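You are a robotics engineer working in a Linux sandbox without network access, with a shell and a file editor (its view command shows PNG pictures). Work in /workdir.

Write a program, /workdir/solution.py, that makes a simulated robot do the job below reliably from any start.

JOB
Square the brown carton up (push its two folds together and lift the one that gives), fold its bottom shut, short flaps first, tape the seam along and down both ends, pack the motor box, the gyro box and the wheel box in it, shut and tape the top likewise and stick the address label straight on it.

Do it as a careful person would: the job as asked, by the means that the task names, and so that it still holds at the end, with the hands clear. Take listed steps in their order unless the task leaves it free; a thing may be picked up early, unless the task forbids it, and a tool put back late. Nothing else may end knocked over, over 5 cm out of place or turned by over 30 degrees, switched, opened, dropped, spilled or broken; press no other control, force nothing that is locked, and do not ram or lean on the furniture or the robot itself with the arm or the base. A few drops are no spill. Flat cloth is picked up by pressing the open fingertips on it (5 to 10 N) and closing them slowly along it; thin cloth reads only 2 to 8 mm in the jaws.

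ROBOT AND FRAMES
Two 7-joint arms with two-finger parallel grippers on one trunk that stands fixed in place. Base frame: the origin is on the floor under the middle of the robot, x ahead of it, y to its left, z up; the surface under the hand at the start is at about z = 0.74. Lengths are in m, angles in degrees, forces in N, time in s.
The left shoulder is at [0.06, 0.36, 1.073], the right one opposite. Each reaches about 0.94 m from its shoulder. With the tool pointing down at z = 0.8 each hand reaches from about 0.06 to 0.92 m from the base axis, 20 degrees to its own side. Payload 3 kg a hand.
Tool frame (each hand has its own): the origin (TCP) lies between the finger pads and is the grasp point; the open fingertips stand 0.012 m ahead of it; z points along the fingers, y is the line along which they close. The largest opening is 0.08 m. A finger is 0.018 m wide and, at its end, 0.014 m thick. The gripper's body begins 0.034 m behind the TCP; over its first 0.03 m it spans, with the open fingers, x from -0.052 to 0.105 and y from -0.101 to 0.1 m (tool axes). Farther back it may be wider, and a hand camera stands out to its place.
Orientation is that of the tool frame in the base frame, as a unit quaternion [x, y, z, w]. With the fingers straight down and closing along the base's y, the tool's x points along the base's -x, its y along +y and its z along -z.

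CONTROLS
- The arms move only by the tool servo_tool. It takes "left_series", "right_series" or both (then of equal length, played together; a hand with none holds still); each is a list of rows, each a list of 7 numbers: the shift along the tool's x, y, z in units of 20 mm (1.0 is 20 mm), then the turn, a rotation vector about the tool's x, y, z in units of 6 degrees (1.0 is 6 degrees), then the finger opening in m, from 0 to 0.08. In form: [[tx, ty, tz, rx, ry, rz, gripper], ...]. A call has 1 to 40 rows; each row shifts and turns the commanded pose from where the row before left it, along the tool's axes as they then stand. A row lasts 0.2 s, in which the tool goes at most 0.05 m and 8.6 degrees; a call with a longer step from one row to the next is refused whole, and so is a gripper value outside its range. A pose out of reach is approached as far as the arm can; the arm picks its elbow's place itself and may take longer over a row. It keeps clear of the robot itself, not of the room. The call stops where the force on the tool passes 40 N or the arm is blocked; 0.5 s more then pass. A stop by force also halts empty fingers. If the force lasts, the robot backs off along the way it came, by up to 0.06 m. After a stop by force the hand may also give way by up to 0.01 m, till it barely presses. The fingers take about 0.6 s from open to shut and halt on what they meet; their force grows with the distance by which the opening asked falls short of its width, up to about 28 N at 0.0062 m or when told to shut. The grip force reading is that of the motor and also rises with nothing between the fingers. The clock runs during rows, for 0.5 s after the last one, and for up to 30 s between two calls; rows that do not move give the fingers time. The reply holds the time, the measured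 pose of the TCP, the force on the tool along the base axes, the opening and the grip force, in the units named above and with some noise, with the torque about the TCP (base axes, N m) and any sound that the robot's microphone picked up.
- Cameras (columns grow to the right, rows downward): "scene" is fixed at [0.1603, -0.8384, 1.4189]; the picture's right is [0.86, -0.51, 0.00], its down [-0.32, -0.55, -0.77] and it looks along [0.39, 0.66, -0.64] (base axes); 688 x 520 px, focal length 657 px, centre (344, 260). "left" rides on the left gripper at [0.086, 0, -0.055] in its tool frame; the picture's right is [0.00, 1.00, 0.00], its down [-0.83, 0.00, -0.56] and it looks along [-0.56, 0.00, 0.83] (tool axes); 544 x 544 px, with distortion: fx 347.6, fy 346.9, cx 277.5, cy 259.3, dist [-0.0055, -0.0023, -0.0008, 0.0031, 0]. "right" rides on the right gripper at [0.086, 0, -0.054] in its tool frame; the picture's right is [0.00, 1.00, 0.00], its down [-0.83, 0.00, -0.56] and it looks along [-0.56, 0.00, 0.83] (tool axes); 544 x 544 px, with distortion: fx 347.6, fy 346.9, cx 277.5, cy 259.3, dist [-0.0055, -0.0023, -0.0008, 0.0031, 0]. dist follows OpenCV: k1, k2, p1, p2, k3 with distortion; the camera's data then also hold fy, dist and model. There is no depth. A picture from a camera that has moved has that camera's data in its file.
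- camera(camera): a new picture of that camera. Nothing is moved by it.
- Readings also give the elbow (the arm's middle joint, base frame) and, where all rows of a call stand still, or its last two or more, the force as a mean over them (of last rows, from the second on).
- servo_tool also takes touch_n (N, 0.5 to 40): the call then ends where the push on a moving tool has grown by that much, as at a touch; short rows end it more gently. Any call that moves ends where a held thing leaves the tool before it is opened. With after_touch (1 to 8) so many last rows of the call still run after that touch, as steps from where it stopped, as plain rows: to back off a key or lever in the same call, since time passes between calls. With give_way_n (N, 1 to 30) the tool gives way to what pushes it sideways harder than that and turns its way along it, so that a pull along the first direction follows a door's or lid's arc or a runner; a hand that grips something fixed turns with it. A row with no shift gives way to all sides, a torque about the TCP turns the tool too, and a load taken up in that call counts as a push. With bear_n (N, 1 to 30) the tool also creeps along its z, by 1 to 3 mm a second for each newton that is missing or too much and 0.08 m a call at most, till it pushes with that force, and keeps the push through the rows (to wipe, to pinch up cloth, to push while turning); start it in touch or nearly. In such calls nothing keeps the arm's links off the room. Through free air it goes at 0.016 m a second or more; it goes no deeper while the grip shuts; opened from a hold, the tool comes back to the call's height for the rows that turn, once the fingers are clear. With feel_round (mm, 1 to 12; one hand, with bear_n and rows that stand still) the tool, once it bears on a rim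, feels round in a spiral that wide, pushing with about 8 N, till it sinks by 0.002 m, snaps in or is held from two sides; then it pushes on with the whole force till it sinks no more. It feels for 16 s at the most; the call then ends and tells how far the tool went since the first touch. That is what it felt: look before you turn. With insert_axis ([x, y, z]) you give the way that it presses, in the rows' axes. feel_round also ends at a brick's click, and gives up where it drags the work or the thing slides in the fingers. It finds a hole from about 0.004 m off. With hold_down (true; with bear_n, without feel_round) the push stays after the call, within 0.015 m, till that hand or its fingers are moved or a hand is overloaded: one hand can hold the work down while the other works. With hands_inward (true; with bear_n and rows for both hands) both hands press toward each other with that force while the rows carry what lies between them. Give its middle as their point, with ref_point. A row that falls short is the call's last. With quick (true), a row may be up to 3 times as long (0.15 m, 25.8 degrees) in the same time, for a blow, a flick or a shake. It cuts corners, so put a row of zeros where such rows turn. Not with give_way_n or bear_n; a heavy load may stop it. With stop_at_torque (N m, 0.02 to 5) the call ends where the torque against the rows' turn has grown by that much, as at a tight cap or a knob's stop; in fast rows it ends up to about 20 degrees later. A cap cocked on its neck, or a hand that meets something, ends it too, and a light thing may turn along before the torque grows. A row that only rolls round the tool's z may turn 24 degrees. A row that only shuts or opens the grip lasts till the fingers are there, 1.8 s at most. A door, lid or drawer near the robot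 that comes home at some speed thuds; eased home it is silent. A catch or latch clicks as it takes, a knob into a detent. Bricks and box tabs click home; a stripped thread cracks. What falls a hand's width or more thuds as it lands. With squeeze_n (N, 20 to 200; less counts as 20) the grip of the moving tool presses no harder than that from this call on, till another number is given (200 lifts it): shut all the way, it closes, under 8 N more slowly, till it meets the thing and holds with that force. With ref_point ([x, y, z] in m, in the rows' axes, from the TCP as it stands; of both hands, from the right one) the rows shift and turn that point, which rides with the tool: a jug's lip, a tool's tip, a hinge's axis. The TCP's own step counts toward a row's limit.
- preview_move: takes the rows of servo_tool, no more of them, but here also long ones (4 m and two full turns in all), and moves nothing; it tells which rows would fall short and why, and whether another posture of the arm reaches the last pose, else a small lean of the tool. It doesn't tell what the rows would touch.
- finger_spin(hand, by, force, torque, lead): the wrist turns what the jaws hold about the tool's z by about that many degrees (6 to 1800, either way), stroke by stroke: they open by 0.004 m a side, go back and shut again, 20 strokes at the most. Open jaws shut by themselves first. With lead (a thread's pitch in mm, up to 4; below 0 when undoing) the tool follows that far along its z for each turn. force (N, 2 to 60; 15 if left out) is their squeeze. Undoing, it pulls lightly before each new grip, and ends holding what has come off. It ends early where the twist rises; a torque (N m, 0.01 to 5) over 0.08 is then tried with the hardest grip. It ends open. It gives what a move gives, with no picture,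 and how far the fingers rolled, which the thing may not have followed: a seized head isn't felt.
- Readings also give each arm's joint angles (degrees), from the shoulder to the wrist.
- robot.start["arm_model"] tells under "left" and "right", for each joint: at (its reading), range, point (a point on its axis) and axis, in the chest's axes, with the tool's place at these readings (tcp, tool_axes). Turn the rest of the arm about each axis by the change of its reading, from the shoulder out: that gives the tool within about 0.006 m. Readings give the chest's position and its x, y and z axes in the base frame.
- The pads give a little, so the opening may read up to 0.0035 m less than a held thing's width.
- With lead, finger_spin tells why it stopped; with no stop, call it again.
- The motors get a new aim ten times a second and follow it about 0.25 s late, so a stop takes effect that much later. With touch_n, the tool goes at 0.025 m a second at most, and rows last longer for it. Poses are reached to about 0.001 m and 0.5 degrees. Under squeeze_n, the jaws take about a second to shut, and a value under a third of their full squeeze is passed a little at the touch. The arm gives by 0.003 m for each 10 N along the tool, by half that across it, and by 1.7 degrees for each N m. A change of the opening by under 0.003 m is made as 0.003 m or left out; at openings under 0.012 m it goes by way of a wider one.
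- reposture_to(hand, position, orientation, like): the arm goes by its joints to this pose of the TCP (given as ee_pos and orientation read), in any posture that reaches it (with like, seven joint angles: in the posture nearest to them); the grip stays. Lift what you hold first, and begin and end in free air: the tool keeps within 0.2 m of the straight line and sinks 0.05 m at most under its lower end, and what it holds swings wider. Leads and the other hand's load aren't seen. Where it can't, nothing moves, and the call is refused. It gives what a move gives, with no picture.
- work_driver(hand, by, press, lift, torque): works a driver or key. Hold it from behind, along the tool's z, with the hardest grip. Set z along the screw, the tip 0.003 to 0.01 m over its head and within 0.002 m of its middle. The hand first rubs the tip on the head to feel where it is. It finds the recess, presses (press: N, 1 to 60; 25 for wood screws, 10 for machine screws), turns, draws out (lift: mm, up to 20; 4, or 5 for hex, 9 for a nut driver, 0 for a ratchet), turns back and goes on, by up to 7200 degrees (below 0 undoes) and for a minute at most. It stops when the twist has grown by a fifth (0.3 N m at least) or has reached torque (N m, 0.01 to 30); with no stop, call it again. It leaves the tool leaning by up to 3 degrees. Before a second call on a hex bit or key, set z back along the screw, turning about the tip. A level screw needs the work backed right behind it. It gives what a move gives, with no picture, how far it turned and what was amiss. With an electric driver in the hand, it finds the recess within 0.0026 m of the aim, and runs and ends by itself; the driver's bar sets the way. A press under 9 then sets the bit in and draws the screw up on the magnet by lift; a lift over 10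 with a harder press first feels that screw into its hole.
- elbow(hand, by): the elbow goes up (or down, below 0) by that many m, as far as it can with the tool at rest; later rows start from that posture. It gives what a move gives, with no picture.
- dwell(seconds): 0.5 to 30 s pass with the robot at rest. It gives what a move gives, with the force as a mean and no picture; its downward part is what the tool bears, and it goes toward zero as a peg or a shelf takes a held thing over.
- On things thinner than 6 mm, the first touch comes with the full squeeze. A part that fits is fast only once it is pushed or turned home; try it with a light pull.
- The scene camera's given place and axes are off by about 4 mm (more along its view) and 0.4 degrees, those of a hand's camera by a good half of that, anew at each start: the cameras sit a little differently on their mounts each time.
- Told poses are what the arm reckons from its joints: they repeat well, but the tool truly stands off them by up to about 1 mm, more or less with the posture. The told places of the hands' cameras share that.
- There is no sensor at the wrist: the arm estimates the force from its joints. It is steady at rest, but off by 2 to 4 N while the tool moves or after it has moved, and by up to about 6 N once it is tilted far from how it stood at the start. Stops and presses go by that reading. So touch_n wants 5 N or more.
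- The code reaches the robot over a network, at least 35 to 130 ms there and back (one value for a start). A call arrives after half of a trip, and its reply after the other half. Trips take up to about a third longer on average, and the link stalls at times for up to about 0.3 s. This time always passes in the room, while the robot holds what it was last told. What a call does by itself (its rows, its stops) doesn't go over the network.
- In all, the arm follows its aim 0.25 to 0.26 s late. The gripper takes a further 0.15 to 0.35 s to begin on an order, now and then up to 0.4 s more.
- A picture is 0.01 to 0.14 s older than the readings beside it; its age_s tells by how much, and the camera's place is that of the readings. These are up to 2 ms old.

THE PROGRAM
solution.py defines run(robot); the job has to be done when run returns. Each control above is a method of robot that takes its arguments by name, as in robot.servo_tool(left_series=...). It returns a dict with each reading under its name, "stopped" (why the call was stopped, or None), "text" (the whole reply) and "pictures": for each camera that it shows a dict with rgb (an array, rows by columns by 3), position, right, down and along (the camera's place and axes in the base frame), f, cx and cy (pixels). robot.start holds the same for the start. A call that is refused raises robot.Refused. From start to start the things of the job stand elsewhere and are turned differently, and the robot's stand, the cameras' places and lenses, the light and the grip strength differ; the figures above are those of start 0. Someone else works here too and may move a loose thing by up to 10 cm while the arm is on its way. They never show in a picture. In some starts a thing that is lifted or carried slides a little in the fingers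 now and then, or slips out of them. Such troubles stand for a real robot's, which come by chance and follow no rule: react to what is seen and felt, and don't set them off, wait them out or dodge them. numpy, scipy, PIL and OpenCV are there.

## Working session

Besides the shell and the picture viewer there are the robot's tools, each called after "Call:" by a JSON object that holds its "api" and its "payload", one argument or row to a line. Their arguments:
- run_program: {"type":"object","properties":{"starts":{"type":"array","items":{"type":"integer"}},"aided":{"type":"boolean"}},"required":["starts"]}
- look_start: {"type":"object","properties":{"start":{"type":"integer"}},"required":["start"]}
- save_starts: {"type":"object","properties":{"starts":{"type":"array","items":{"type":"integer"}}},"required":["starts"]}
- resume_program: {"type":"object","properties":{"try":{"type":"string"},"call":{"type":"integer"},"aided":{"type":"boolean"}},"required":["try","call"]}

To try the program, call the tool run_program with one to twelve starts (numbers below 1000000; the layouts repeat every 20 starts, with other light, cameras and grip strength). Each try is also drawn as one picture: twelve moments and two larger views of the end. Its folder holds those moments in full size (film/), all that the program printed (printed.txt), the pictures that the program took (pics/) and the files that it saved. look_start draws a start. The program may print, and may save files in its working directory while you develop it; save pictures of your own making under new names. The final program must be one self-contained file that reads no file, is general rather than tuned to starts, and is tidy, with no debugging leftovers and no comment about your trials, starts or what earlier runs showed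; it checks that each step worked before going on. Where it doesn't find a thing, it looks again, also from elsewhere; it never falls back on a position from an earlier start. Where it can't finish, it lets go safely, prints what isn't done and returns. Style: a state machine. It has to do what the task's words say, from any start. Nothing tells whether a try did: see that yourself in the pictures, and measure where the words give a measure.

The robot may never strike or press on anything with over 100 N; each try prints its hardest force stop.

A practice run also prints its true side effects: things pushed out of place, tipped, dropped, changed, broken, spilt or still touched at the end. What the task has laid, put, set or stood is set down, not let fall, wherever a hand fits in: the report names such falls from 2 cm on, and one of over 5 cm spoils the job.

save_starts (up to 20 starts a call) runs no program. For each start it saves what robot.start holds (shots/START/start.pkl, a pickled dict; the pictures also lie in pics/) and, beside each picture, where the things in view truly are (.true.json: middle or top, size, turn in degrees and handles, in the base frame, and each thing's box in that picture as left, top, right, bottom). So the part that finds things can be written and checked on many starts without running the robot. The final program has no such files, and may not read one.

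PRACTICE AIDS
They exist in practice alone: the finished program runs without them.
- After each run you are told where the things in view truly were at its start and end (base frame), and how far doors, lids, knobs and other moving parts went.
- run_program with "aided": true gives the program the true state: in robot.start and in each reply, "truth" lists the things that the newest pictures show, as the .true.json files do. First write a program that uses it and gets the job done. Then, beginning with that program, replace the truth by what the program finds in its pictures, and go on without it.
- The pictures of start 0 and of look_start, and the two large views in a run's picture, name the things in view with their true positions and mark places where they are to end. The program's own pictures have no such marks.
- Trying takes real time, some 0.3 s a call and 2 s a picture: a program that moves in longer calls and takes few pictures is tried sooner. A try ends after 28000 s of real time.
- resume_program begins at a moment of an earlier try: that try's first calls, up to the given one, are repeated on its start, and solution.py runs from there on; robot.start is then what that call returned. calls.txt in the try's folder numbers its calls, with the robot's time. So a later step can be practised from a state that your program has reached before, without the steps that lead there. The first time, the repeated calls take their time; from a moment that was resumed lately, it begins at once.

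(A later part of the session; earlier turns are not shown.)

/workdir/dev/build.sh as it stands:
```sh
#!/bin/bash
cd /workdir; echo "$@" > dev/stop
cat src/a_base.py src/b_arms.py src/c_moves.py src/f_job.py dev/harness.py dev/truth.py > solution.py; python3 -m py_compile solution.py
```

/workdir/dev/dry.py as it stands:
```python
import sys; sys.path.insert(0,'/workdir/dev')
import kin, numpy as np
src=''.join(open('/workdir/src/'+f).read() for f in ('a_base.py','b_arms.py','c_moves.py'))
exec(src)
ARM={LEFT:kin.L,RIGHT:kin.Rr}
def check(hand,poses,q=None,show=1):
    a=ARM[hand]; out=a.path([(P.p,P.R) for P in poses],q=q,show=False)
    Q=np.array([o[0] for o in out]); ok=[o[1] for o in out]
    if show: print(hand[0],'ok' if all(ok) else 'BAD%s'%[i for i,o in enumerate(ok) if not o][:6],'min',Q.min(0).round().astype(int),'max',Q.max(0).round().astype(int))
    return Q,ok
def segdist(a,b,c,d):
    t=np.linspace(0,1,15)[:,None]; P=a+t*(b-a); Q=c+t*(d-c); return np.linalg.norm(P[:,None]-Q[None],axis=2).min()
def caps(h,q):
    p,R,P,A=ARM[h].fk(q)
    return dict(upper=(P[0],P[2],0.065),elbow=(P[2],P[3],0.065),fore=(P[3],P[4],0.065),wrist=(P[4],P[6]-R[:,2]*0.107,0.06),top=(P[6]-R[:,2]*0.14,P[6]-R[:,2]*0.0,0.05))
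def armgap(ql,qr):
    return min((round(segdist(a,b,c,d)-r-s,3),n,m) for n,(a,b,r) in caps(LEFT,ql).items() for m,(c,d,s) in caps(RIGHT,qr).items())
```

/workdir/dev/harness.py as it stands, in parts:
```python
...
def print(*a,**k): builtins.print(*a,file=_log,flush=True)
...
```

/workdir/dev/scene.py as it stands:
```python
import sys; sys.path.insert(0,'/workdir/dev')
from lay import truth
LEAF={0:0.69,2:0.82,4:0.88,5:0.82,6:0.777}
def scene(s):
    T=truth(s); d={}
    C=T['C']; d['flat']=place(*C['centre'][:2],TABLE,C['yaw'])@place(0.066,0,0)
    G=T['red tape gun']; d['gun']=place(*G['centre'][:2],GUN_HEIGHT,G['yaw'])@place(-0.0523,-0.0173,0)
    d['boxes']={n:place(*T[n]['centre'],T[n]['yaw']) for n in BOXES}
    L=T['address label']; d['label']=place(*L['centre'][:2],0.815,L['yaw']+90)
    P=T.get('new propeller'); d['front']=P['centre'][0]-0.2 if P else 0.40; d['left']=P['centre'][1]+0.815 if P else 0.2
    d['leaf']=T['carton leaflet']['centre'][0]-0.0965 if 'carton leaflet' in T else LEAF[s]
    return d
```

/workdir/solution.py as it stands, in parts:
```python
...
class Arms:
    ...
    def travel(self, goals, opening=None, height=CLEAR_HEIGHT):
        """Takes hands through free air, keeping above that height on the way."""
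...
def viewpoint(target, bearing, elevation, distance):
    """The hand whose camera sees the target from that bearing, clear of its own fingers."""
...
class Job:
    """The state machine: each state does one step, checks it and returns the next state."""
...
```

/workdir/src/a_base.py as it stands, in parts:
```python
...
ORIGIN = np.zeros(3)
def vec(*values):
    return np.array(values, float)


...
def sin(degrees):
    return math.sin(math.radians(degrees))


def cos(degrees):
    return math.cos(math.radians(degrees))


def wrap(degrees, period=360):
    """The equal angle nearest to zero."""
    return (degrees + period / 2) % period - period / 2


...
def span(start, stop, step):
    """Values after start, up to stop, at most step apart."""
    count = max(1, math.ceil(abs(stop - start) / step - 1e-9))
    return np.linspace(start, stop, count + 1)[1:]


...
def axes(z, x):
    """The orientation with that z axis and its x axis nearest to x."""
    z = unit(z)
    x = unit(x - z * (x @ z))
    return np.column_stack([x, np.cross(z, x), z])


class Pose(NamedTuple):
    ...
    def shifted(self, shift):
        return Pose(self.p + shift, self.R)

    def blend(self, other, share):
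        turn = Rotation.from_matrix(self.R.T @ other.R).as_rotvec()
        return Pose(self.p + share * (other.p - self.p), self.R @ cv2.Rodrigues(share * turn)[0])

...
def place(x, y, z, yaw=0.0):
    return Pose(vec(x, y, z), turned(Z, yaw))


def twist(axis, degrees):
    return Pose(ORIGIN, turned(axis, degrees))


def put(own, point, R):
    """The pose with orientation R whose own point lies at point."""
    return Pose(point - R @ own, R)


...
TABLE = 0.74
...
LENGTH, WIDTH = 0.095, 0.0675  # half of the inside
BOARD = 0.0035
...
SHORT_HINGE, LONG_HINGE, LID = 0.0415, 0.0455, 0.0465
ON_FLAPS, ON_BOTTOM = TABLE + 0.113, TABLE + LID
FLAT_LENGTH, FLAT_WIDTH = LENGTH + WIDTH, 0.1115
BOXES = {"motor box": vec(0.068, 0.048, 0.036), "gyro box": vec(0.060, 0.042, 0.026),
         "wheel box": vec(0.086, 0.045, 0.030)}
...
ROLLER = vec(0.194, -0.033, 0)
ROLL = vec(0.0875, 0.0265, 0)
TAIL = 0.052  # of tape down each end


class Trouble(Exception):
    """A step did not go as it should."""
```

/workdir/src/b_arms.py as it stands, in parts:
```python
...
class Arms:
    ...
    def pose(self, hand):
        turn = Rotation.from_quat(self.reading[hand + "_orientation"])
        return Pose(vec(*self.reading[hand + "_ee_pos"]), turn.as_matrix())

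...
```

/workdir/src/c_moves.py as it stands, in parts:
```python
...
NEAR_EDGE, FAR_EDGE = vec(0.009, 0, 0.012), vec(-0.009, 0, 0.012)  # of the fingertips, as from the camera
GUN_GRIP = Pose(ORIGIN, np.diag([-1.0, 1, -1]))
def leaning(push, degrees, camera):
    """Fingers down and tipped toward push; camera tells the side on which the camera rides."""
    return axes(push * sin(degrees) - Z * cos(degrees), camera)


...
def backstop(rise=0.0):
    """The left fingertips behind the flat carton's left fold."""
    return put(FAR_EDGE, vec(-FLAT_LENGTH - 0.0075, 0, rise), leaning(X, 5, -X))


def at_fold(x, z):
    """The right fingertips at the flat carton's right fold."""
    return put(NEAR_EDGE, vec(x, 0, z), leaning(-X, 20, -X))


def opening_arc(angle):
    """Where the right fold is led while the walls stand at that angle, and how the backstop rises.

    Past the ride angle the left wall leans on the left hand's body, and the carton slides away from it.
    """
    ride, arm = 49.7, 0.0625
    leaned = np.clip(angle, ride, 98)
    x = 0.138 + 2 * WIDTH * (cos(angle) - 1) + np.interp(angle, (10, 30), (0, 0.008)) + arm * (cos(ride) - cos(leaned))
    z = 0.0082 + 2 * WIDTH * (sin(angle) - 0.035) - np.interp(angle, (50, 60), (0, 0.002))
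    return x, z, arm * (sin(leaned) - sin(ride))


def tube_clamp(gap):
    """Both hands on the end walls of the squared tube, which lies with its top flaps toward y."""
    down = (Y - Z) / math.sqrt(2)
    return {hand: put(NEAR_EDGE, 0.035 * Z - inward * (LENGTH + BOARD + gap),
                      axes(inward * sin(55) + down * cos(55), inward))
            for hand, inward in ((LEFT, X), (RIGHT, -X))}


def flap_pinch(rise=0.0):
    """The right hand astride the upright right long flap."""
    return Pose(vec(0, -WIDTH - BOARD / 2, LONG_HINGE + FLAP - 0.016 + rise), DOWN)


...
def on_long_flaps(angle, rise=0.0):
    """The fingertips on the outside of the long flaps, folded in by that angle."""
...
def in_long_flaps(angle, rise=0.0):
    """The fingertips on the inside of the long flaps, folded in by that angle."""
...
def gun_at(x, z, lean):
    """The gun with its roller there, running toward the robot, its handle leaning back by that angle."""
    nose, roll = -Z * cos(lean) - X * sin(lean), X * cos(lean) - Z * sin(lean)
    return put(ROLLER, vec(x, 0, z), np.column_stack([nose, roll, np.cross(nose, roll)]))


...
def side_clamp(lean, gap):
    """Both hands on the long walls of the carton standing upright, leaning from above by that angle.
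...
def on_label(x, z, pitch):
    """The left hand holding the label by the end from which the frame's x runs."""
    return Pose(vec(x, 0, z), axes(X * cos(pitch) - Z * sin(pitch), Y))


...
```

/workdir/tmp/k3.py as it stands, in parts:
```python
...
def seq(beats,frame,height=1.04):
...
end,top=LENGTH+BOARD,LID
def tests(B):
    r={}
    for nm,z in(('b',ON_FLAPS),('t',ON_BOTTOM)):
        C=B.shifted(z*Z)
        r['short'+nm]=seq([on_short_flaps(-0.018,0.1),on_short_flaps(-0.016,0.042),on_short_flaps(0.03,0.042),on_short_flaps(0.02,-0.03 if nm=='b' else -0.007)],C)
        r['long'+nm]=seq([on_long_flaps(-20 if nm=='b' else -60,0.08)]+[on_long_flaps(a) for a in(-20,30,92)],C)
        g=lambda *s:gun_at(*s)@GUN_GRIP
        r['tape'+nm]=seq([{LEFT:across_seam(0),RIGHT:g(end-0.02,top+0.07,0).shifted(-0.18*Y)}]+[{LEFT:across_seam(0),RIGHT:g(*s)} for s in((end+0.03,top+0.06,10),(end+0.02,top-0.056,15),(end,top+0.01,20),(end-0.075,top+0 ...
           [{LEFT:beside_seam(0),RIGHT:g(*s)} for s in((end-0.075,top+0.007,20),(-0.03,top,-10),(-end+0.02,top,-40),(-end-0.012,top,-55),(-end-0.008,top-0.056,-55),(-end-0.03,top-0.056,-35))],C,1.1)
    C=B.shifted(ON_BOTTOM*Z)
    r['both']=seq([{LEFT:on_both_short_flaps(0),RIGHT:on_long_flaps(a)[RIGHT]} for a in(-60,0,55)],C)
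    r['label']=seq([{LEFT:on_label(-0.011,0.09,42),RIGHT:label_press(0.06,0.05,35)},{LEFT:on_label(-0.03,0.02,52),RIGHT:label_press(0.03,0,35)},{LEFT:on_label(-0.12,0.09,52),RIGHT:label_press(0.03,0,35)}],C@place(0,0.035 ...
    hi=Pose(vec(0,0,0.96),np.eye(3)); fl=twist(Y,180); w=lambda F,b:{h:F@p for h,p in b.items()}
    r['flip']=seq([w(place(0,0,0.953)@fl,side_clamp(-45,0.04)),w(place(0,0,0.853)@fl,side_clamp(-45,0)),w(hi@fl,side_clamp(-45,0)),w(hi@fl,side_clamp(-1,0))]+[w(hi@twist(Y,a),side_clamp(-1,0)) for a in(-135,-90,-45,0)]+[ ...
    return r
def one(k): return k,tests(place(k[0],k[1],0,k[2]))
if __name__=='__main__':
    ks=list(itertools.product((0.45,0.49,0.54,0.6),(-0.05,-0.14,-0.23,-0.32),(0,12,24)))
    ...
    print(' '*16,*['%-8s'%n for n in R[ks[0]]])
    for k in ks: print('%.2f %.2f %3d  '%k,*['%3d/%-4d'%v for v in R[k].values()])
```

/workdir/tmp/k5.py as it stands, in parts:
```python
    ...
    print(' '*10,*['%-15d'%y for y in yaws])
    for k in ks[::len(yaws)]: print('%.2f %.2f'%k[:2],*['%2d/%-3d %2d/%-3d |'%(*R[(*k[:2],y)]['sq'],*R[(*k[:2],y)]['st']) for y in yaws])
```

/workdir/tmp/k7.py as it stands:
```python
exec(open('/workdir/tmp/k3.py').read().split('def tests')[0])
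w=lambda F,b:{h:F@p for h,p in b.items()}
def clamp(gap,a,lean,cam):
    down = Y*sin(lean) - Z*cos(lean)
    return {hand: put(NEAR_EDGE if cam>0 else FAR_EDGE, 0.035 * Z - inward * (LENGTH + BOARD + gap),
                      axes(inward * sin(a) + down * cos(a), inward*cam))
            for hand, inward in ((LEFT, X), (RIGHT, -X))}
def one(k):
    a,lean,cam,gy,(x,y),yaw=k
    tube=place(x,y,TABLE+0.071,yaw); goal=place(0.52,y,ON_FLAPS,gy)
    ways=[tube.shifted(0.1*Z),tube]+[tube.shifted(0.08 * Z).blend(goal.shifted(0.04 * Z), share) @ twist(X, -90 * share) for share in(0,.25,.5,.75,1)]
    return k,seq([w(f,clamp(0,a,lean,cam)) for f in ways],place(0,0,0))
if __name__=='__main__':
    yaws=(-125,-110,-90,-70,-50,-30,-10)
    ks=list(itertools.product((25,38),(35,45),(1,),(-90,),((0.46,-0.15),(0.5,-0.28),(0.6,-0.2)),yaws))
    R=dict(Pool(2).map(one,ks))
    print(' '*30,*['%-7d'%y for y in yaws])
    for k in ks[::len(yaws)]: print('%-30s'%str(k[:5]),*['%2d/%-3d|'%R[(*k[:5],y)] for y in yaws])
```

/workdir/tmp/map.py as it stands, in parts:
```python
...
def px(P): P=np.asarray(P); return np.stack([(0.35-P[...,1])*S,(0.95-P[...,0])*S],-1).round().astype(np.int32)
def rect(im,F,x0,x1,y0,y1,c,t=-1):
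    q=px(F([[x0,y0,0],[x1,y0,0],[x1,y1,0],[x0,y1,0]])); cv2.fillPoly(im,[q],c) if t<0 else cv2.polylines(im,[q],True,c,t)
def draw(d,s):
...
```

```bash
cd /workdir; cat > tmp/k9.py <<'E'
exec(open('/workdir/tmp/k3.py').read().split('def tests')[0])
w=lambda F,b:{h:F@p for h,p in b.items()}
def tube_hold(gap):
    return {LEFT:put(FAR_EDGE,vec(-LENGTH-BOARD-gap,0,0.045),leaning(X,20,-X)),RIGHT:put(NEAR_EDGE,vec(LENGTH+BOARD+gap,0,0.045),leaning(-X,20,-X))}
def tests(F):
    r={}
    start={LEFT: backstop(0.007), RIGHT: at_fold(FLAT_LENGTH + 0.01, 0.0082)}
    beats=[start]+[{LEFT: backstop(rise), RIGHT: at_fold(x, z)} for x, z, rise in map(opening_arc,(30,60,98))]
    away=beats[-1][LEFT].shifted(-0.08*X+0.22*Z)
    beats+=[{LEFT:away,RIGHT:at_fold(*opening_arc(a)[:2])} for a in(98,130)]
    r['sq']=seq(beats,F)
    tube=F@place(-0.03,0,0.071)
    r['st']=seq([tube_hold(0)],tube)
    return r
def one(k): return k,tests(place(k[0],k[1],TABLE,k[2]))
def two(k):
    tube=place(k[0],k[1],TABLE+0.071,k[2])
    ways=[tube.shifted(0.1*Z),tube]+[tube.shifted(0.1 * Z) @ twist(X, -90 * share) for share in(0,.33,.66,1)]+[tube.shifted(0.042*Z)@twist(X,-90)]
    return k,seq([w(f,tube_clamp(0)) for f in ways],place(0,0,0))
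if __name__=='__main__':
    yaws=(-135,-120,-100,-80,-60,-40,-25,-10)
    ks=list(itertools.product((0.38,0.42,0.48,0.56,0.64),(-0.06,-0.15,-0.24,-0.33),yaws))
    R=dict(Pool(2).map(one,ks))
    print(' '*10,*['%-15d'%y for y in yaws])
    for k in ks[::len(yaws)]: print('%.2f %.2f'%k[:2],*['%2d/%-3d %2d/%-3d |'%(*R[(*k[:2],y)]['sq'],*R[(*k[:2],y)]['st']) for y in yaws])
    yaws=(-130,-120,-110,-100,-90,-80)
    ks=list(itertools.product((0.42,0.46,0.52,0.6),(-0.06,-0.15,-0.24,-0.33),yaws))
    R=dict(Pool(2).map(two,ks))
    print(' '*10,*['%-7d'%y for y in yaws])
    for k in ks[::len(yaws)]: print('%.2f %.2f'%k[:2],*['%2d/%-3d|'%R[(*k[:2],y)] for y in yaws])
E
time python3 tmp/k9.py
```

```text
           -135            -120            -100            -80             -60             -40             -25             -10            
0.38 -0.06 -9/99  16/99  | -9/99  11/99  | 10/99  14/99  |  7/99  16/99  |  1/99  15/99  |  2/99  15/99  |  9/99  18/99  | 20/99  24/99  |
0.38 -0.15 -9/99   7/99  | -9/99   2/99  |  4/99   7/99  | 12/99  12/99  | 11/99  19/99  | 13/99  25/99  | 21/99  28/99  | 23/84  38/99  |
0.38 -0.24 -9/99  -9/99  | -9/99  -9/99  |  3/99   5/99  | 10/99  11/99  | 12/99  18/99  | 14/99  25/99  | 15/89  30/99  | 17/48  33/68  |
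0.38 -0.33 -9/99  -9/99  | -9/99  -9/99  |  6/99   6/99  |  8/99  13/99  | 10/99  20/99  | 12/89  26/99  | 13/38  29/51  | 14/-34 31/4   |
0.42 -0.06 -9/99  13/99  | 11/99  16/99  | 15/99  20/99  | 12/99  21/99  |  7/99  17/99  |  5/99  19/99  | 10/99  13/99  | 19/99  27/99  |
0.42 -0.15 -9/99   7/99  |  5/99   9/99  | 10/99  12/99  | 18/99  18/99  | 13/99  23/99  | 15/99  27/99  | 22/99  30/99  | 30/75  40/99  |
0.42 -0.24 -9/99   2/99  |  2/99   5/99  |  9/99  10/99  | 16/99  17/99  | 18/99  25/99  | 21/99  33/99  | 22/83  37/99  | 24/43  41/90  |
0.42 -0.33 -9/99   1/99  |  4/99   6/99  | 11/99  12/99  | 15/99  20/99  | 17/99  27/99  | 19/87  33/99  | 20/48  37/81  | 21/-18 39/35  |
0.48 -0.06 14/99  22/99  | 19/99  24/99  | 26/99  29/99  | 21/99  29/99  | 15/99  23/99  |  9/99  21/99  | 12/99  24/99  | 21/90  32/99  |
0.48 -0.15 11/99  16/99  | 13/99  18/99  | 20/99  25/99  | 28/99  29/99  | 19/99  30/99  | 19/99  31/99  | 25/99  34/99  | 36/61  40/99  |
0.48 -0.24  8/99  12/99  | 11/99  14/99  | 19/99  19/99  | 27/99  28/99  | 29/99  37/99  | 32/99  43/99  | 33/74  49/99  | 35/30  53/94  |
0.48 -0.33  8/99  10/99  | 13/99  14/99  | 21/99  22/99  | 25/99  30/99  | 28/99  39/99  | 30/82  45/99  | 31/38  49/99  | 32/-4  51/78  |
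0.56 -0.06 25/99  34/99  | 27/99  35/99  | 36/99  43/99  | 34/99  41/99  | 21/99  33/99  | 17/99  28/99  | 19/99  30/99  | -9/72  34/99  |
0.56 -0.15 23/99  28/99  | 26/99  31/99  | 35/99  39/99  | 41/99  45/99  | 30/99  41/99  | 27/99  39/99  | 32/93  42/99  | 32/42  48/86  |
0.56 -0.24 -9/99  -9/99  | 25/99  30/99  | 34/99  34/99  | 42/99  44/99  | 41/99  44/99  | 41/99  46/99  | 42/60  51/99  | 36/9   59/66  |
0.56 -0.33 -9/99  -9/99  | -9/99  31/99  | 36/99  36/99  | 41/99  46/99  | 43/99  52/99  | 46/75  54/99  | 41/25  58/79  | 37/-28 50/49  |
0.64 -0.06 -9/99  32/99  | 21/99  29/99  | 36/99  44/99  | 49/99  55/99  | 34/99  45/99  | -9/99  38/99  | -9/99  40/99  | -9/59  40/73  |
0.64 -0.15 -9/99  -9/99  | 32/99  42/99  | 44/99  51/99  | 54/99  60/99  | 42/99  47/99  | 30/99  43/99  | -9/83  46/99  | -9/25  48/54  |
0.64 -0.24 -9/99  -9/99  | -9/99  -9/99  | 39/99  50/99  | 48/99  59/99  | 44/99  51/99  | 30/99  50/99  | -9/49  54/82  | -9/-11 52/30  |
0.64 -0.33 -9/99  -9/99  | -9/99  -9/99  | -9/99  37/99  | 38/99  49/99  | 41/99  54/99  | -9/70  54/99  | -9/12  51/54  | -9/-54 43/9   |
           -130    -120    -110    -100    -90     -80    
0.42 -0.06 -9/99 | -9/99 |  1/99 |  5/99 |  9/99 |  2/99 |
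0.42 -0.15 -9/99 | -9/99 | -9/99 | -9/99 |  7/99 | -9/99 |
0.42 -0.24 -9/99 | -9/99 | -9/99 |  3/99 |  1/99 | -9/99 |
0.42 -0.33 -9/99 | -9/99 |  3/99 | 11/99 | -9/99 | -9/99 |
0.46 -0.06 -9/99 | -9/99 |  7/99 | 10/99 | 15/99 |  7/99 |
0.46 -0.15 -9/99 | -9/99 |  3/99 |  7/99 | 13/99 | -9/99 |
0.46 -0.24 -9/99 | -9/99 |  3/99 |  9/99 |  6/99 | -9/99 |
0.46 -0.33 -9/99 | -9/99 |  9/99 | 15/99 |  1/99 | -9/99 |
0.52 -0.06 -9/99 | -9/99 | 14/99 | 20/99 | 25/99 | 13/99 |
0.52 -0.15 -9/99 |  9/99 | 12/99 | 17/99 | 21/99 |  3/99 |
0.52 -0.24 -9/99 | -9/99 | 13/99 | 18/99 | 14/99 | -9/99 |
0.52 -0.33 -9/99 | -9/99 | -9/99 |  8/99 |  9/99 | -9/99 |
0.60 -0.06 -9/99 | -9/99 | 19/99 | 24/99 | 25/99 | 21/99 |
0.60 -0.15 -9/99 | -9/99 | -9/99 | 17/99 | 20/99 | 12/99 |
0.60 -0.24 -9/99 | -9/99 | -9/99 |  6/99 | 13/99 |  5/99 |
0.60 -0.33 -9/99 | -9/99 | -9/99 | -9/99 |  3/99 |  2/99 |
real	1m23.166s
user	2m42.686s
sys	0m0.111s
```

```bash
cd /workdir; cat > tmp/k10.py <<'E'
exec(open('/workdir/tmp/k7.py').read().split('def one')[0])
def two(k):
    a,lean,x,y,yaw=k
    tube=place(x,y,TABLE+0.071,yaw)
    ways=[tube.shifted(0.1*Z),tube]+[tube.shifted(0.1 * Z) @ twist(X, -90 * share) for share in(0,.33,.66,1)]+[tube.shifted(0.042*Z)@twist(X,-90)]
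    return k,seq([w(f,clamp(0,a,lean,1)) for f in ways],place(0,0,0))
if __name__=='__main__':
    yaws=(-120,-110,-100,-90,-80,-70)
    ks=list(itertools.product((68,78),(45,),(0.42,0.48,0.56),(-0.06,-0.17,-0.28),yaws))
    R=dict(Pool(2).map(two,ks))
    print(' '*25,*['%-7d'%y for y in yaws])
    for k in ks[::len(yaws)]: print('%-25s'%str(k[:4]),*['%2d/%-3d|'%R[(*k[:4],y)] for y in yaws])
E
time python3 tmp/k10.py
```

```text
                          -120    -110    -100    -90     -80     -70    
(68, 45, 0.42, -0.06)     -9/99 | -9/99 |  5/99 | 12/99 | 13/99 | -9/99 |
(68, 45, 0.42, -0.17)     -9/99 | -9/99 |  5/99 | 13/99 |  6/99 | -9/99 |
(68, 45, 0.42, -0.28)     -9/99 |  5/99 | 14/99 | 16/99 | -9/99 | -9/99 |
(68, 45, 0.48, -0.06)      5/99 |  9/99 | 15/99 | 22/99 | 22/99 |  9/99 |
(68, 45, 0.48, -0.17)      5/99 |  7/99 | 15/99 | 23/99 | 14/99 | -9/99 |
(68, 45, 0.48, -0.28)      5/99 | 13/99 | 22/99 | 24/99 |  4/99 | -9/99 |
(68, 45, 0.56, -0.06)     17/99 | 22/99 | 28/99 | 34/99 | 35/99 | 17/99 |
(68, 45, 0.56, -0.17)     -9/99 | 21/99 | 25/99 | 29/99 | 23/99 |  4/99 |
(68, 45, 0.56, -0.28)     -9/99 |  8/99 | 18/99 | 23/99 | 14/99 | -9/99 |
(78, 45, 0.42, -0.06)     -9/99 |  6/99 |  8/99 | 16/99 | 14/99 |  9/99 |
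(78, 45, 0.42, -0.17)     -9/99 | -9/99 | 10/99 | 19/99 | 18/99 | -9/99 |
(78, 45, 0.42, -0.28)     -9/99 | 11/99 | 20/99 | 29/99 |  9/99 | -9/99 |
(78, 45, 0.48, -0.06)      5/99 | 11/99 | 18/99 | 26/99 | 23/99 | 18/99 |
(78, 45, 0.48, -0.17)      6/99 | 11/99 | 20/99 | 29/99 | 25/99 |  7/99 |
(78, 45, 0.48, -0.28)     10/99 | 19/99 | 28/99 | 38/99 | 17/99 | -9/99 |
(78, 45, 0.56, -0.06)     18/99 | 24/99 | 32/99 | 39/99 | 37/99 | 28/99 |
(78, 45, 0.56, -0.17)     17/99 | 24/99 | 31/99 | 37/99 | 36/99 | 16/99 |
(78, 45, 0.56, -0.28)     -9/99 | 16/99 | 25/99 | 33/99 | 28/99 |  6/99 |
real	0m27.189s
user	0m52.084s
sys	0m0.094s
```

```bash
cd /workdir; python3 - <<'E'
s=open('src/c_moves.py').read()
a=s.index('def tube_clamp'); b=s.index('def flap_pinch')
s=s[:a]+'''def tube_hold(gap, rise=0.0):
    """Both hands from above on the end walls of the squared tube, which lies with its top flaps toward y."""
    reach = LENGTH + BOARD + gap
    return {LEFT: put(FAR_EDGE, vec(-reach, 0, 0.042 + rise), leaning(X, 20, -X)),
            RIGHT: put(NEAR_EDGE, vec(reach, 0, 0.042 + rise), leaning(-X, 20, -X))}


def tube_clamp(gap):
    """Both hands from the sides on the tube's end walls, rolled so that they can tip it a quarter turn."""
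    down = (Y - Z) / math.sqrt(2)
    return {hand: put(NEAR_EDGE, vec(0, -0.012, 0.04) - inward * (LENGTH + BOARD + gap),
                      axes(inward * cos(18) + down * sin(18), inward))
            for hand, inward in ((LEFT, X), (RIGHT, -X))}


'''+s[b:]
open('src/c_moves.py','w').write(s)
E
cat > src/e_room.py <<'E'

# ---------------------------------------------------------------- where there is room

def frame_points(low, high, step=0.016):
    """Points along the edges of a box."""
    lines = [np.linspace(a, b, math.ceil((b - a) / step) + 1) for a, b in zip(low, high)]
    points = np.stack(np.meshgrid(*lines), -1).reshape(-1, 3)
    return points[(np.isclose(points, low) | np.isclose(points, high)).sum(1) >= 2]


def hand_points(opening):
    """The outline of a hand: fingers, palm, motor, camera and wrist."""
    finger = frame_points((-0.009, opening / 2, -0.034), (0.009, opening / 2 + 0.015, 0.012))
    return np.vstack([finger, finger * vec(1, -1, 1),
                      frame_points((-0.03, -0.102, -0.1), (0.03, 0.102, -0.034)),
                      frame_points((-0.052, -0.016, -0.1), (-0.03, 0.016, -0.034)),
                      frame_points((0.067, -0.02, -0.075), (0.105, 0.02, -0.035)),
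                      frame_points((-0.042, -0.042, -0.26), (0.042, 0.042, -0.1), 0.04)])


def swept(frame, beats, opening):
    """The outlines of the hands at all those beats."""
    return np.vstack([(frame @ pose)(hand_points(opening)) for beat in beats for pose in beat.values()])


def underside(*clouds):
    """The lowest of those points in each small square of the table."""
    points = np.vstack(clouds)
    points = points[np.argsort(points[:, 2])]
    return points[np.unique(np.round(points[:, :2] / 0.008), axis=0, return_index=True)[1]]


def footprint(half_x, half_y):
    return frame_points((-half_x, -half_y, TABLE), (half_x, half_y, TABLE), 0.01)


def rim(radius, count=72):
    return np.array([vec(radius * cos(angle), radius * sin(angle), 0) for angle in np.arange(count) * 360 / count])


class Block(NamedTuple):
    """An upright prism on the table: a rectangle about the pose, widened by a radius."""
    pose: Pose
    half: tuple
    top: float
    radius: float = 0.0

    def distance(self, points):
        beyond = np.abs((points[..., :2] - self.pose.p[:2]) @ self.pose.R[:2, :2]) - self.half
        aside = np.linalg.norm(np.maximum(beyond, 0), axis=-1) + np.minimum(beyond.max(-1), 0) - self.radius
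        above = points[..., 2] - TABLE - self.top
        return np.hypot(np.maximum(aside, 0), np.maximum(above, 0)) + np.minimum(np.maximum(aside, above), 0)


ENOUGH = 0.02  # more clearance than this is no better


class Room:
    """What stands on the table, as last seen."""

    def __init__(self, front, left, leaflet):
        self.front, self.left, self.leaflet = front, left, leaflet
        self.boxes = {}
        self.gun = self.gun_home = self.feeder = None

    def blocks(self, but=()):
        gun = self.gun
        return [Block(box, BOXES[name][:2] / 2, BOXES[name][2]) for name, box in self.boxes.items() if name not in but] + [
            Block(self.feeder, (0.059, 0.06), 0.075), Block(self.feeder @ place(-0.06, 0, 0), (0.023, 0.03), 0.076),
            Block(gun @ place(*ROLL), (0, 0), 0.058, 0.055), Block(gun @ place(-0.035, 0, 0), (0.066, 0.012), 0.043),
            Block(gun @ place(0.11, -0.02, 0), (0.097, 0.026), 0.058),
            Block(place(0.6, self.gun_home.p[1] - 0.56, 0), (0.5, 0.5), 0.06)]

    def clearance(self, points, blocks, shifts=ORIGIN[None]):
        """How near those points come to anything, for each of the shifts."""
        behind = (self.leaflet - points[:, 0]) * cos(LEAFLET_LEAN) + (points[:, 2] - TABLE) * sin(LEAFLET_LEAN)
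        least = np.minimum(behind.min() - shifts[:, 0] * cos(LEAFLET_LEAN), ENOUGH)
        for block in blocks:
            low = points[points[:, 2] < TABLE + block.top + ENOUGH]
            if len(low):
                least = np.minimum(least, block.distance(low + shifts[:, None]).min(1))
        return least

    def on_table(self, points, shifts):
        """How far those points stay from the table's edges, for each of the shifts."""
        return np.minimum(points[:, 0].min() + shifts[:, 0] - self.front, self.left - points[:, 1].max() - shifts[:, 1])

    def places(self, body, feet, xs, ys, yaws, dislike, blocks):
        """Poses for a body that stands on those feet, best first, each with its clearance."""
        shifts = np.stack(np.meshgrid(xs, ys, [0]), -1).reshape(-1, 3)
        found = []
        for yaw in yaws:
            turn = twist(Z, yaw)
            clear = np.minimum(self.clearance(turn(body), blocks, shifts), self.on_table(turn(feet), shifts))
            score = clear + 2 * np.minimum(clear - 0.006, 0) - dislike(shifts[:, 0], shifts[:, 1], yaw)
            found += [(score[i], place(*shifts[i], yaw), clear[i]) for i in np.argsort(-score)[:40]]
        return [entry[1:] for entry in sorted(found, key=lambda entry: -entry[0])]

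    def way(self, start, goal, body, blocks):
        """The poses through which a body is best slid to the goal, and the clearance between them."""
        ways = []
        for via in ([], [Pose(goal.p, start.R)], [Pose(start.p, goal.R)]):
            stops = [start, *via, goal]
            points = np.vstack([a.blend(b, share)(body) for a, b in zip(stops, stops[1:]) for share in span(0, 1, 0.125)])
            ways.append((stops[1:], self.clearance(points, blocks)[0]))
        return max(ways, key=lambda way: min(way[1], 0.005))

    def place_to_square(self, flat, but=()):
        """The way of the flat carton to where it can be squared, and the least clearance there or on the way."""
        flat, blocks = level(flat), self.blocks(but)
        sheet = footprint(FLAT_LENGTH, FLAT_WIDTH)
        body = underside(sheet, swept(place(0, 0, TABLE), [at_both_folds()], 0.04))
        feet = np.vstack([footprint(FLAT_LENGTH - 0.01, 0.05), sheet[:1] * Z + vec(-FLAT_LENGTH - 0.02, 0, 0)])

        def dislike(x, y, yaw):
            cramped = np.maximum(0.44 + 0.002 * max(-95 - yaw, 0) - x, 0)
            effort = np.hypot(x - flat.p[0], y - flat.p[1]) + 0.002 * abs(wrap(yaw - flat.yaw))
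            return 0.05 * effort + 0.3 * cramped + 1e-4 * max(abs(yaw + 92) - 5, 0)

        here = self.clearance(flat(sheet), blocks)[0]
        best = None
        for goal, clear in self.places(body, feet, np.arange(0.42, 0.605, 0.01), np.arange(-0.32, -0.095, 0.01),
                                       np.arange(-122, -36, 5), dislike, blocks)[:150]:
            stops, passage = self.way(flat, goal, sheet, blocks)
            least = min(clear, passage - min(here, 0.003) + 0.008)
            if best is None or least > best[1]:
                best = stops, least
            if least >= min(clear, 0.006):
                break
        return best


def level(pose):
    return place(*pose.p[:2], 0, pose.yaw)
E
python3 - <<'E'
s=open('/workdir/src/c_moves.py').read()
s=s.replace('''def opening_arc''','''def at_both_folds():
    return {LEFT: backstop(0.007), RIGHT: at_fold(FLAT_LENGTH + 0.01, 0.0082)}


def opening_arc''')
open('/workdir/src/c_moves.py','w').write(s)
s=open('/workdir/src/a_base.py').read()
s=s.replace('''TAIL = 0.052  # of tape down each end
''','''TAIL = 0.052  # of tape down each end

LEAFLET_LEAN = 36
''')
open('/workdir/src/a_base.py','w').write(s)
E
cat > tmp/p1.py <<'E'
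exec(open('/workdir/tmp/map.py').read().split("if __name__")[0]); exec(open('/workdir/src/e_room.py').read())
import time
def room(d):
    R=Room(d['front'],d['left'],d['leaf']); R.boxes=dict(d['boxes']); R.gun=R.gun_home=d['gun']; R.feeder=d['label']@place(0.038,0,0); return R
def dots(im,P,c):
    for q in px(P): cv2.circle(im,tuple(q),1,c,-1)
if __name__=='__main__':
  ims=[]
  for s in range(20):
    d=scene(s); R=room(d); t=time.time(); stops,c=R.place_to_square(d['flat']); t=time.time()-t
    stops2,c2=R.place_to_square(d['flat'],but=BOXES)
    print(s,'%.1fs'%t,len(stops),np.round(stops[-1].p[:2],2),round(stops[-1].yaw),'clear %.0f'%(1e3*c),'| noboxes',np.round(stops2[-1].p[:2],2),round(stops2[-1].yaw),'%.0f'%(1e3*c2))
    im=draw(d,s); rect(im,stops[-1],-FLAT_LENGTH,FLAT_LENGTH,-FLAT_WIDTH,FLAT_WIDTH,(0,0,0),1)
    P=swept(stops[-1].shifted(TABLE*Z),[at_both_folds()],0.04); dots(im,P[P[:,2]<TABLE+0.075],(200,0,200)); ims.append(im)
  cv2.imwrite('/workdir/tmp/m.png',np.vstack([np.hstack(ims[i:i+4]) for i in range(0,20,4)]))
E
python3 tmp/p1.py
```

```text
0 2.4s 2 [ 0.46 -0.26] -52 clear 4 | noboxes [ 0.43 -0.25] -77 11
1 2.4s 1 [ 0.47 -0.25] -37 clear 13 | noboxes [ 0.49 -0.25] -37 20
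2 2.1s 2 [ 0.47 -0.14] -102 clear 12 | noboxes [ 0.45 -0.11] -97 16
3 2.4s 1 [ 0.45 -0.22] -47 clear 7 | noboxes [ 0.44 -0.18] -52 12
4 3.4s 2 [ 0.54 -0.12] -67 clear -13 | noboxes [ 0.6  -0.13] -57 20
5 2.4s 1 [ 0.46 -0.16] -102 clear 13 | noboxes [ 0.49 -0.11] -87 20
6 2.0s 1 [ 0.48 -0.16] -97 clear 20 | noboxes [ 0.49 -0.16] -97 20
7 2.4s 1 [ 0.51 -0.17] -37 clear 18 | noboxes [ 0.52 -0.17] -37 20
8 2.2s 1 [ 0.45 -0.27] -97 clear 18 | noboxes [ 0.52 -0.19] -87 20
9 2.5s 1 [ 0.43 -0.14] -117 clear 5 | noboxes [ 0.43 -0.14] -117 5
10 2.5s 2 [ 0.47 -0.2 ] -37 clear -4 | noboxes [ 0.45 -0.12] -67 8
11 2.5s 1 [ 0.44 -0.16] -67 clear 18 | noboxes [ 0.44 -0.16] -67 20
12 2.5s 1 [ 0.44 -0.2 ] -97 clear 13 | noboxes [ 0.44 -0.18] -92 20
13 2.4s 1 [ 0.47 -0.22] -97 clear 8 | noboxes [ 0.44 -0.21] -87 19
14 2.4s 1 [ 0.46 -0.1 ] -37 clear 13 | noboxes [ 0.46 -0.1 ] -37 13
15 2.3s 1 [ 0.45 -0.16] -42 clear 13 | noboxes [ 0.44 -0.1 ] -72 20
16 2.6s 1 [ 0.44 -0.15] -47 clear -0 | noboxes [ 0.51 -0.15] -37 20
17 2.5s 1 [ 0.6  -0.17] -52 clear 7 | noboxes [ 0.49 -0.13] -87 15
18 2.1s 1 [ 0.47 -0.25] -107 clear 11 | noboxes [ 0.45 -0.24] -97 20
19 1.8s 1 [ 0.52 -0.15] -37 clear 5 | noboxes [ 0.45 -0.12] -52 14
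```

View /workdir/tmp/m.png

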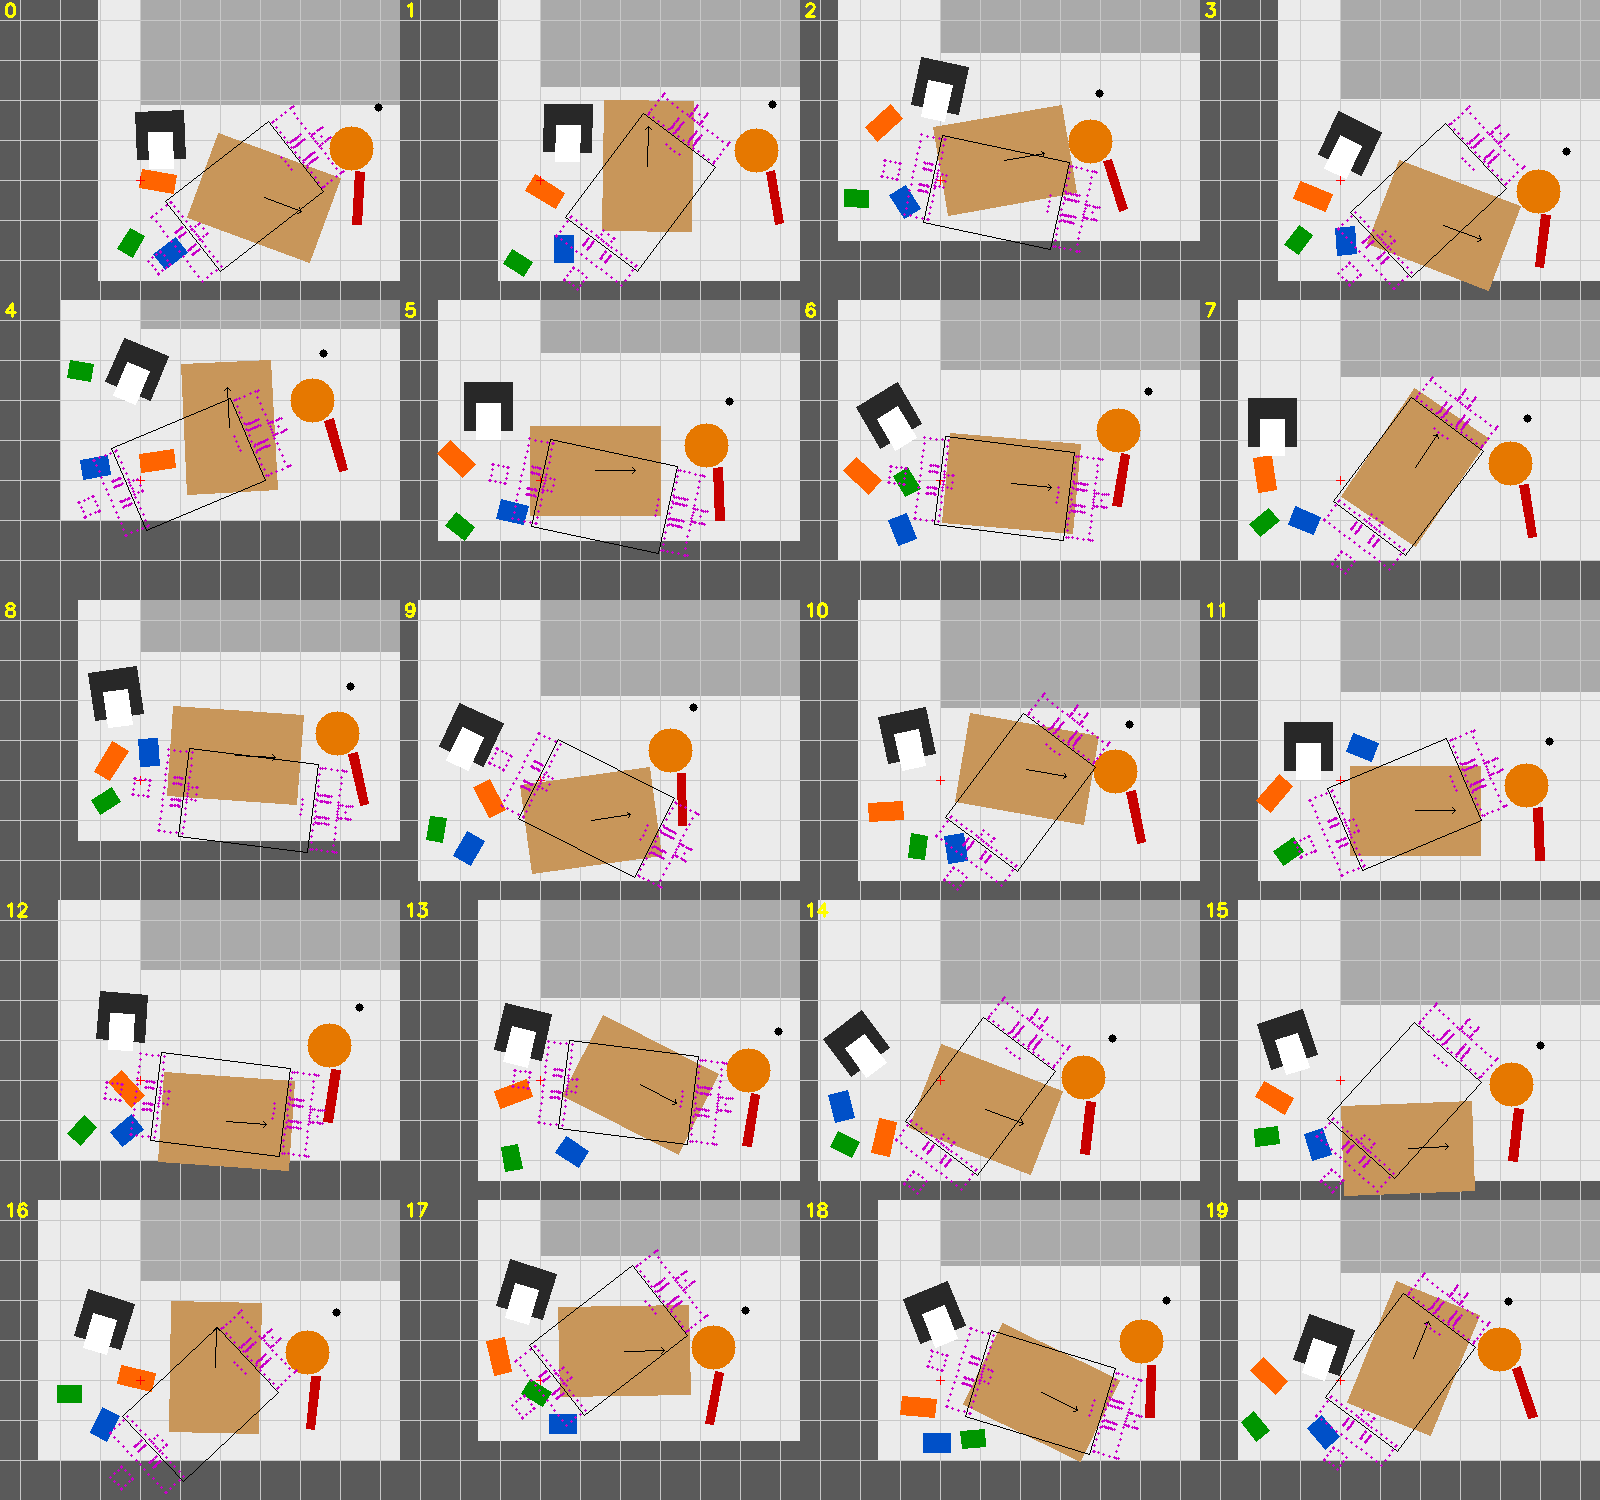

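```bash
cd /workdir; cat > tmp/p2.py <<'E'
exec(open('/workdir/tmp/p1.py').read().split("if __name__")[0])
I=place(0,0,0)
def gun_points():
    return np.vstack([ROLL+rim(0.055,24)+z*Z for z in(-0.029,0.029)]+[ROLLER+rim(0.012,8),frame_points((-0.101,-0.011,-0.014),(0.03,0.011,0.014),0.03),GUN_GRIP(hand_points(0.022))])
def sheet(hx,hy):
    return np.stack(np.meshgrid(np.linspace(-hx,hx,int(hx/0.008)+2),np.linspace(-hy,hy,int(hy/0.008)+2),[TABLE]),-1).reshape(-1,3)
def bench_dislike(x,y,yaw):
    best=16-115*(x-0.52)+55*(y+0.17)-180*(y+0.17)**2
    return 0.0015*np.maximum(np.abs(yaw-best)-2,0)+0.03*np.hypot(x-0.52,y+0.17)+0.3*np.maximum(0.475-x,0)
LEAN=15
def gunfar(z): return place(0,0,z)(gun_at(LENGTH+BOARD+0.02,LID-TAIL,LEAN)(gun_points()))
tube=place(0,0,TABLE+0.071)
pick=underside(sheet(0.1,0.112),swept(tube,[tube_clamp(0),tube_clamp(0.02)],0.03))
stood=place(0,0,ON_FLAPS)@twist(X,-90)
drop=underside(sheet(0.11,0.08),rim(0.125)+TABLE*Z,swept(stood,[tube_clamp(0),tube_clamp(0.02)],0.03))
bottom=underside(sheet(0.11,0.08),gunfar(ON_FLAPS),swept(place(0,0,ON_FLAPS)@twist(Y,180),[side_clamp(-45,0),side_clamp(-45,0.02)],0.06))
T=place(0,0,ON_BOTTOM)
top=underside(sheet(0.1,0.072),gunfar(ON_BOTTOM),swept(T,[side_clamp(30,0),side_clamp(30,0.015)],0.06),swept(T,[on_long_flaps(-75),in_long_flaps(-85)],0.06),
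   swept(T@place(0,0.0355,LID),[{0:on_label(-0.03,0.02,52)},{0:on_label(-0.07,0.03,52)}],0.01))
xs,ys=np.arange(0.45,0.585,0.01),np.arange(-0.31,-0.045,0.01)
ims=[]
for s in range(20):
    d=scene(s); R=room(d); out='%2d'%s; im=draw(d,s)
    for nm,body,yaws,dis,col in(('pick',pick,[-92],lambda x,y,w:0.03*np.hypot(x-0.52,y+0.17),None),('drop',drop,[-92],lambda x,y,w:0.03*np.hypot(x-0.52,y+0.17),(0,120,0)),('bot',bottom,range(-6,28,3),bench_dislike,None),('top',top,range(-6,28,3),bench_dislike,(200,0,200))):
        for but in((),BOXES):
            P,c=R.places(body,sheet(0.1,0.08),xs,ys,yaws,dis,R.blocks(but))[0]
            out+=' | %s %.2f %.2f %3d %3.0f'%(nm,*P.p[:2],P.yaw,1e3*c) if not but else ' (%2.0f)'%(1e3*c)
            if col and not but: Q=P(body); dots(im,Q[Q[:,2]<TABLE+0.08],col)
    print(out); ims.append(im)
cv2.imwrite('/workdir/tmp/m.png',np.vstack([np.hstack(ims[i:i+4]) for i in range(0,20,4)]))
E
python3 tmp/p2.py
```

```text
Traceback (most recent call last):
  File "/workdir/tmp/p2.py", line 1, in <module>
    exec(open('/workdir/tmp/p1.py').read().split("if __name__")[0])
    ~~~~^^^^^^^^^^^^^^^^^^^^^^^^^^^^^^^^^^^^^^^^^^^^^^^^^^^^^^^^^^^
  File "<string>", line 1
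    exec(open('/workdir/tmp/map.py').read().split("
                                                  ^
SyntaxError: unterminated string literal (detected at line 1)
```

```bash
cd /workdir; sed -i '1s/.*/exec(open("\/workdir\/tmp\/p1.py").read().rsplit("if __name__",1)[0])/' tmp/p2.py; python3 tmp/p2.py
```

```text
 0 | pick 0.48 -0.23 -92  20 (20) | drop 0.57 -0.28 -92  -4 (-4) | bot 0.52 -0.24  12  20 (20) | top 0.46 -0.26  18  20 (20)
 1 | pick 0.47 -0.25 -92  20 (20) | drop 0.58 -0.30 -92  -4 (-4) | bot 0.52 -0.25   9  20 (20) | top 0.47 -0.26  18  20 (20)
 2 | pick 0.47 -0.19 -92  20 (20) | drop 0.52 -0.07 -92  11 (20) | bot 0.52 -0.10  18  20 (20) | top 0.48 -0.15   9  20 (20)
 3 | pick 0.48 -0.22 -92  12 (20) | drop 0.56 -0.30 -92  10 (10) | bot 0.51 -0.22  14  20 (20) | top 0.45 -0.23  21  20 (20)
 4 | pick 0.52 -0.21 -92  20 (20) | drop 0.50 -0.22 -92  11 (20) | bot 0.54 -0.20  12  20 (20) | top 0.53 -0.21  12  16 (20)
 5 | pick 0.55 -0.16 -92  20 (20) | drop 0.57 -0.18 -92  12 (12) | bot 0.51 -0.14  18  20 (20) | top 0.52 -0.14  18  20 (20)
 6 | pick 0.52 -0.17 -92  20 (20) | drop 0.45 -0.17 -92  16 (16) | bot 0.52 -0.17  14  20 (20) | top 0.52 -0.17  14  20 (20)
 7 | pick 0.54 -0.12 -92  20 (20) | drop 0.53 -0.17 -92  20 (20) | bot 0.54 -0.15  14  20 (20) | top 0.52 -0.15  18  20 (20)
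 8 | pick 0.50 -0.19 -92  20 (20) | drop 0.45 -0.24 -92   4 (20) | bot 0.52 -0.17  14  20 (20) | top 0.52 -0.17  14  20 (20)
 9 | pick 0.45 -0.10 -92  19 (20) | drop 0.58 -0.09 -92   6 ( 6) | bot 0.50 -0.05  24  20 (20) | top 0.46 -0.06  26  20 (20)
10 | pick 0.50 -0.17 -92  20 (20) | drop 0.55 -0.21 -92   3 ( 3) | bot 0.51 -0.16  18  20 (20) | top 0.47 -0.16  21  20 (20)
11 | pick 0.45 -0.21 -92  20 (20) | drop 0.57 -0.24 -92  20 (20) | bot 0.53 -0.21  12  20 (20) | top 0.48 -0.21  21  20 (20)
12 | pick 0.46 -0.26 -92  15 (20) | drop 0.58 -0.26 -92   7 ( 7) | bot 0.52 -0.17  14  20 (20) | top 0.51 -0.19  18  20 (20)
13 | pick 0.50 -0.18 -92  20 (20) | drop 0.52 -0.28 -92  19 (19) | bot 0.52 -0.17  14  20 (20) | top 0.48 -0.17  21  20 (20)
14 | pick 0.49 -0.10 -92  14 (20) | drop 0.54 -0.13 -92  20 (20) | bot 0.51 -0.11  21  20 (20) | top 0.48 -0.09  21  20 (20)
15 | pick 0.49 -0.13 -92  20 (20) | drop 0.53 -0.19 -92  19 (19) | bot 0.52 -0.17  14  20 (20) | top 0.47 -0.16  21  20 (20)
16 | pick 0.51 -0.17 -92  13 (20) | drop 0.55 -0.21 -92  -3 (-3) | bot 0.56 -0.14  14  20 (20) | top 0.48 -0.15  21  20 (20)
17 | pick 0.58 -0.18 -92  11 (20) | drop 0.52 -0.16 -92  -5 (20) | bot 0.56 -0.14  12  20 (20) | top 0.56 -0.15  14  20 (20)
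18 | pick 0.55 -0.22 -92  20 (20) | drop 0.45 -0.23 -92  -0 (20) | bot 0.52 -0.17  14  20 (20) | top 0.51 -0.17  18  20 (20)
19 | pick 0.48 -0.22 -92  16 (20) | drop 0.56 -0.15 -92  -5 (-5) | bot 0.47 -0.14  21  17 (17) | top 0.46 -0.16  24  11 (11)
```

```bash
cd /workdir; cat > dev/x5.py <<'E'

def exp(self):
    arms=self.arms
    L=Pose(vec(0.5,0.02,1.02),axes(-Y,Z)); c=L(vec(0,0,-0.05))
    out=[]
    arms.travel({LEFT:L,RIGHT:viewpoint(c,-90,8,0.3)},opening=0.03,height=1.05)
    r=self.robot.camera(camera='right'); out.append((r['pictures']['right'],tuple(arms.pose(LEFT))))
    L=Pose(vec(0.5,0.0,1.02),axes(-Z,-Y)); c=L(vec(0,0,-0.07))
    arms.travel({LEFT:L,RIGHT:viewpoint(c,-90,8,0.3)},opening=0.03,height=1.05)
    r=self.robot.camera(camera='right'); out.append((r['pictures']['right'],tuple(arms.pose(LEFT))))
    L=Pose(vec(0.5,0.0,1.02),axes(-Z,-X)); c=L(vec(0,0,-0.07))
    arms.travel({LEFT:L,RIGHT:viewpoint(c,-90,8,0.35)},opening=0.03,height=1.05)
    r=self.robot.camera(camera='right'); out.append((r['pictures']['right'],tuple(arms.pose(LEFT))))
    pickle.dump(out,open('hand.pkl','wb'))
Job.survey=exp
E
dev/build.sh; cat dev/x5.py >> solution.py
```

```text
(no output)
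```

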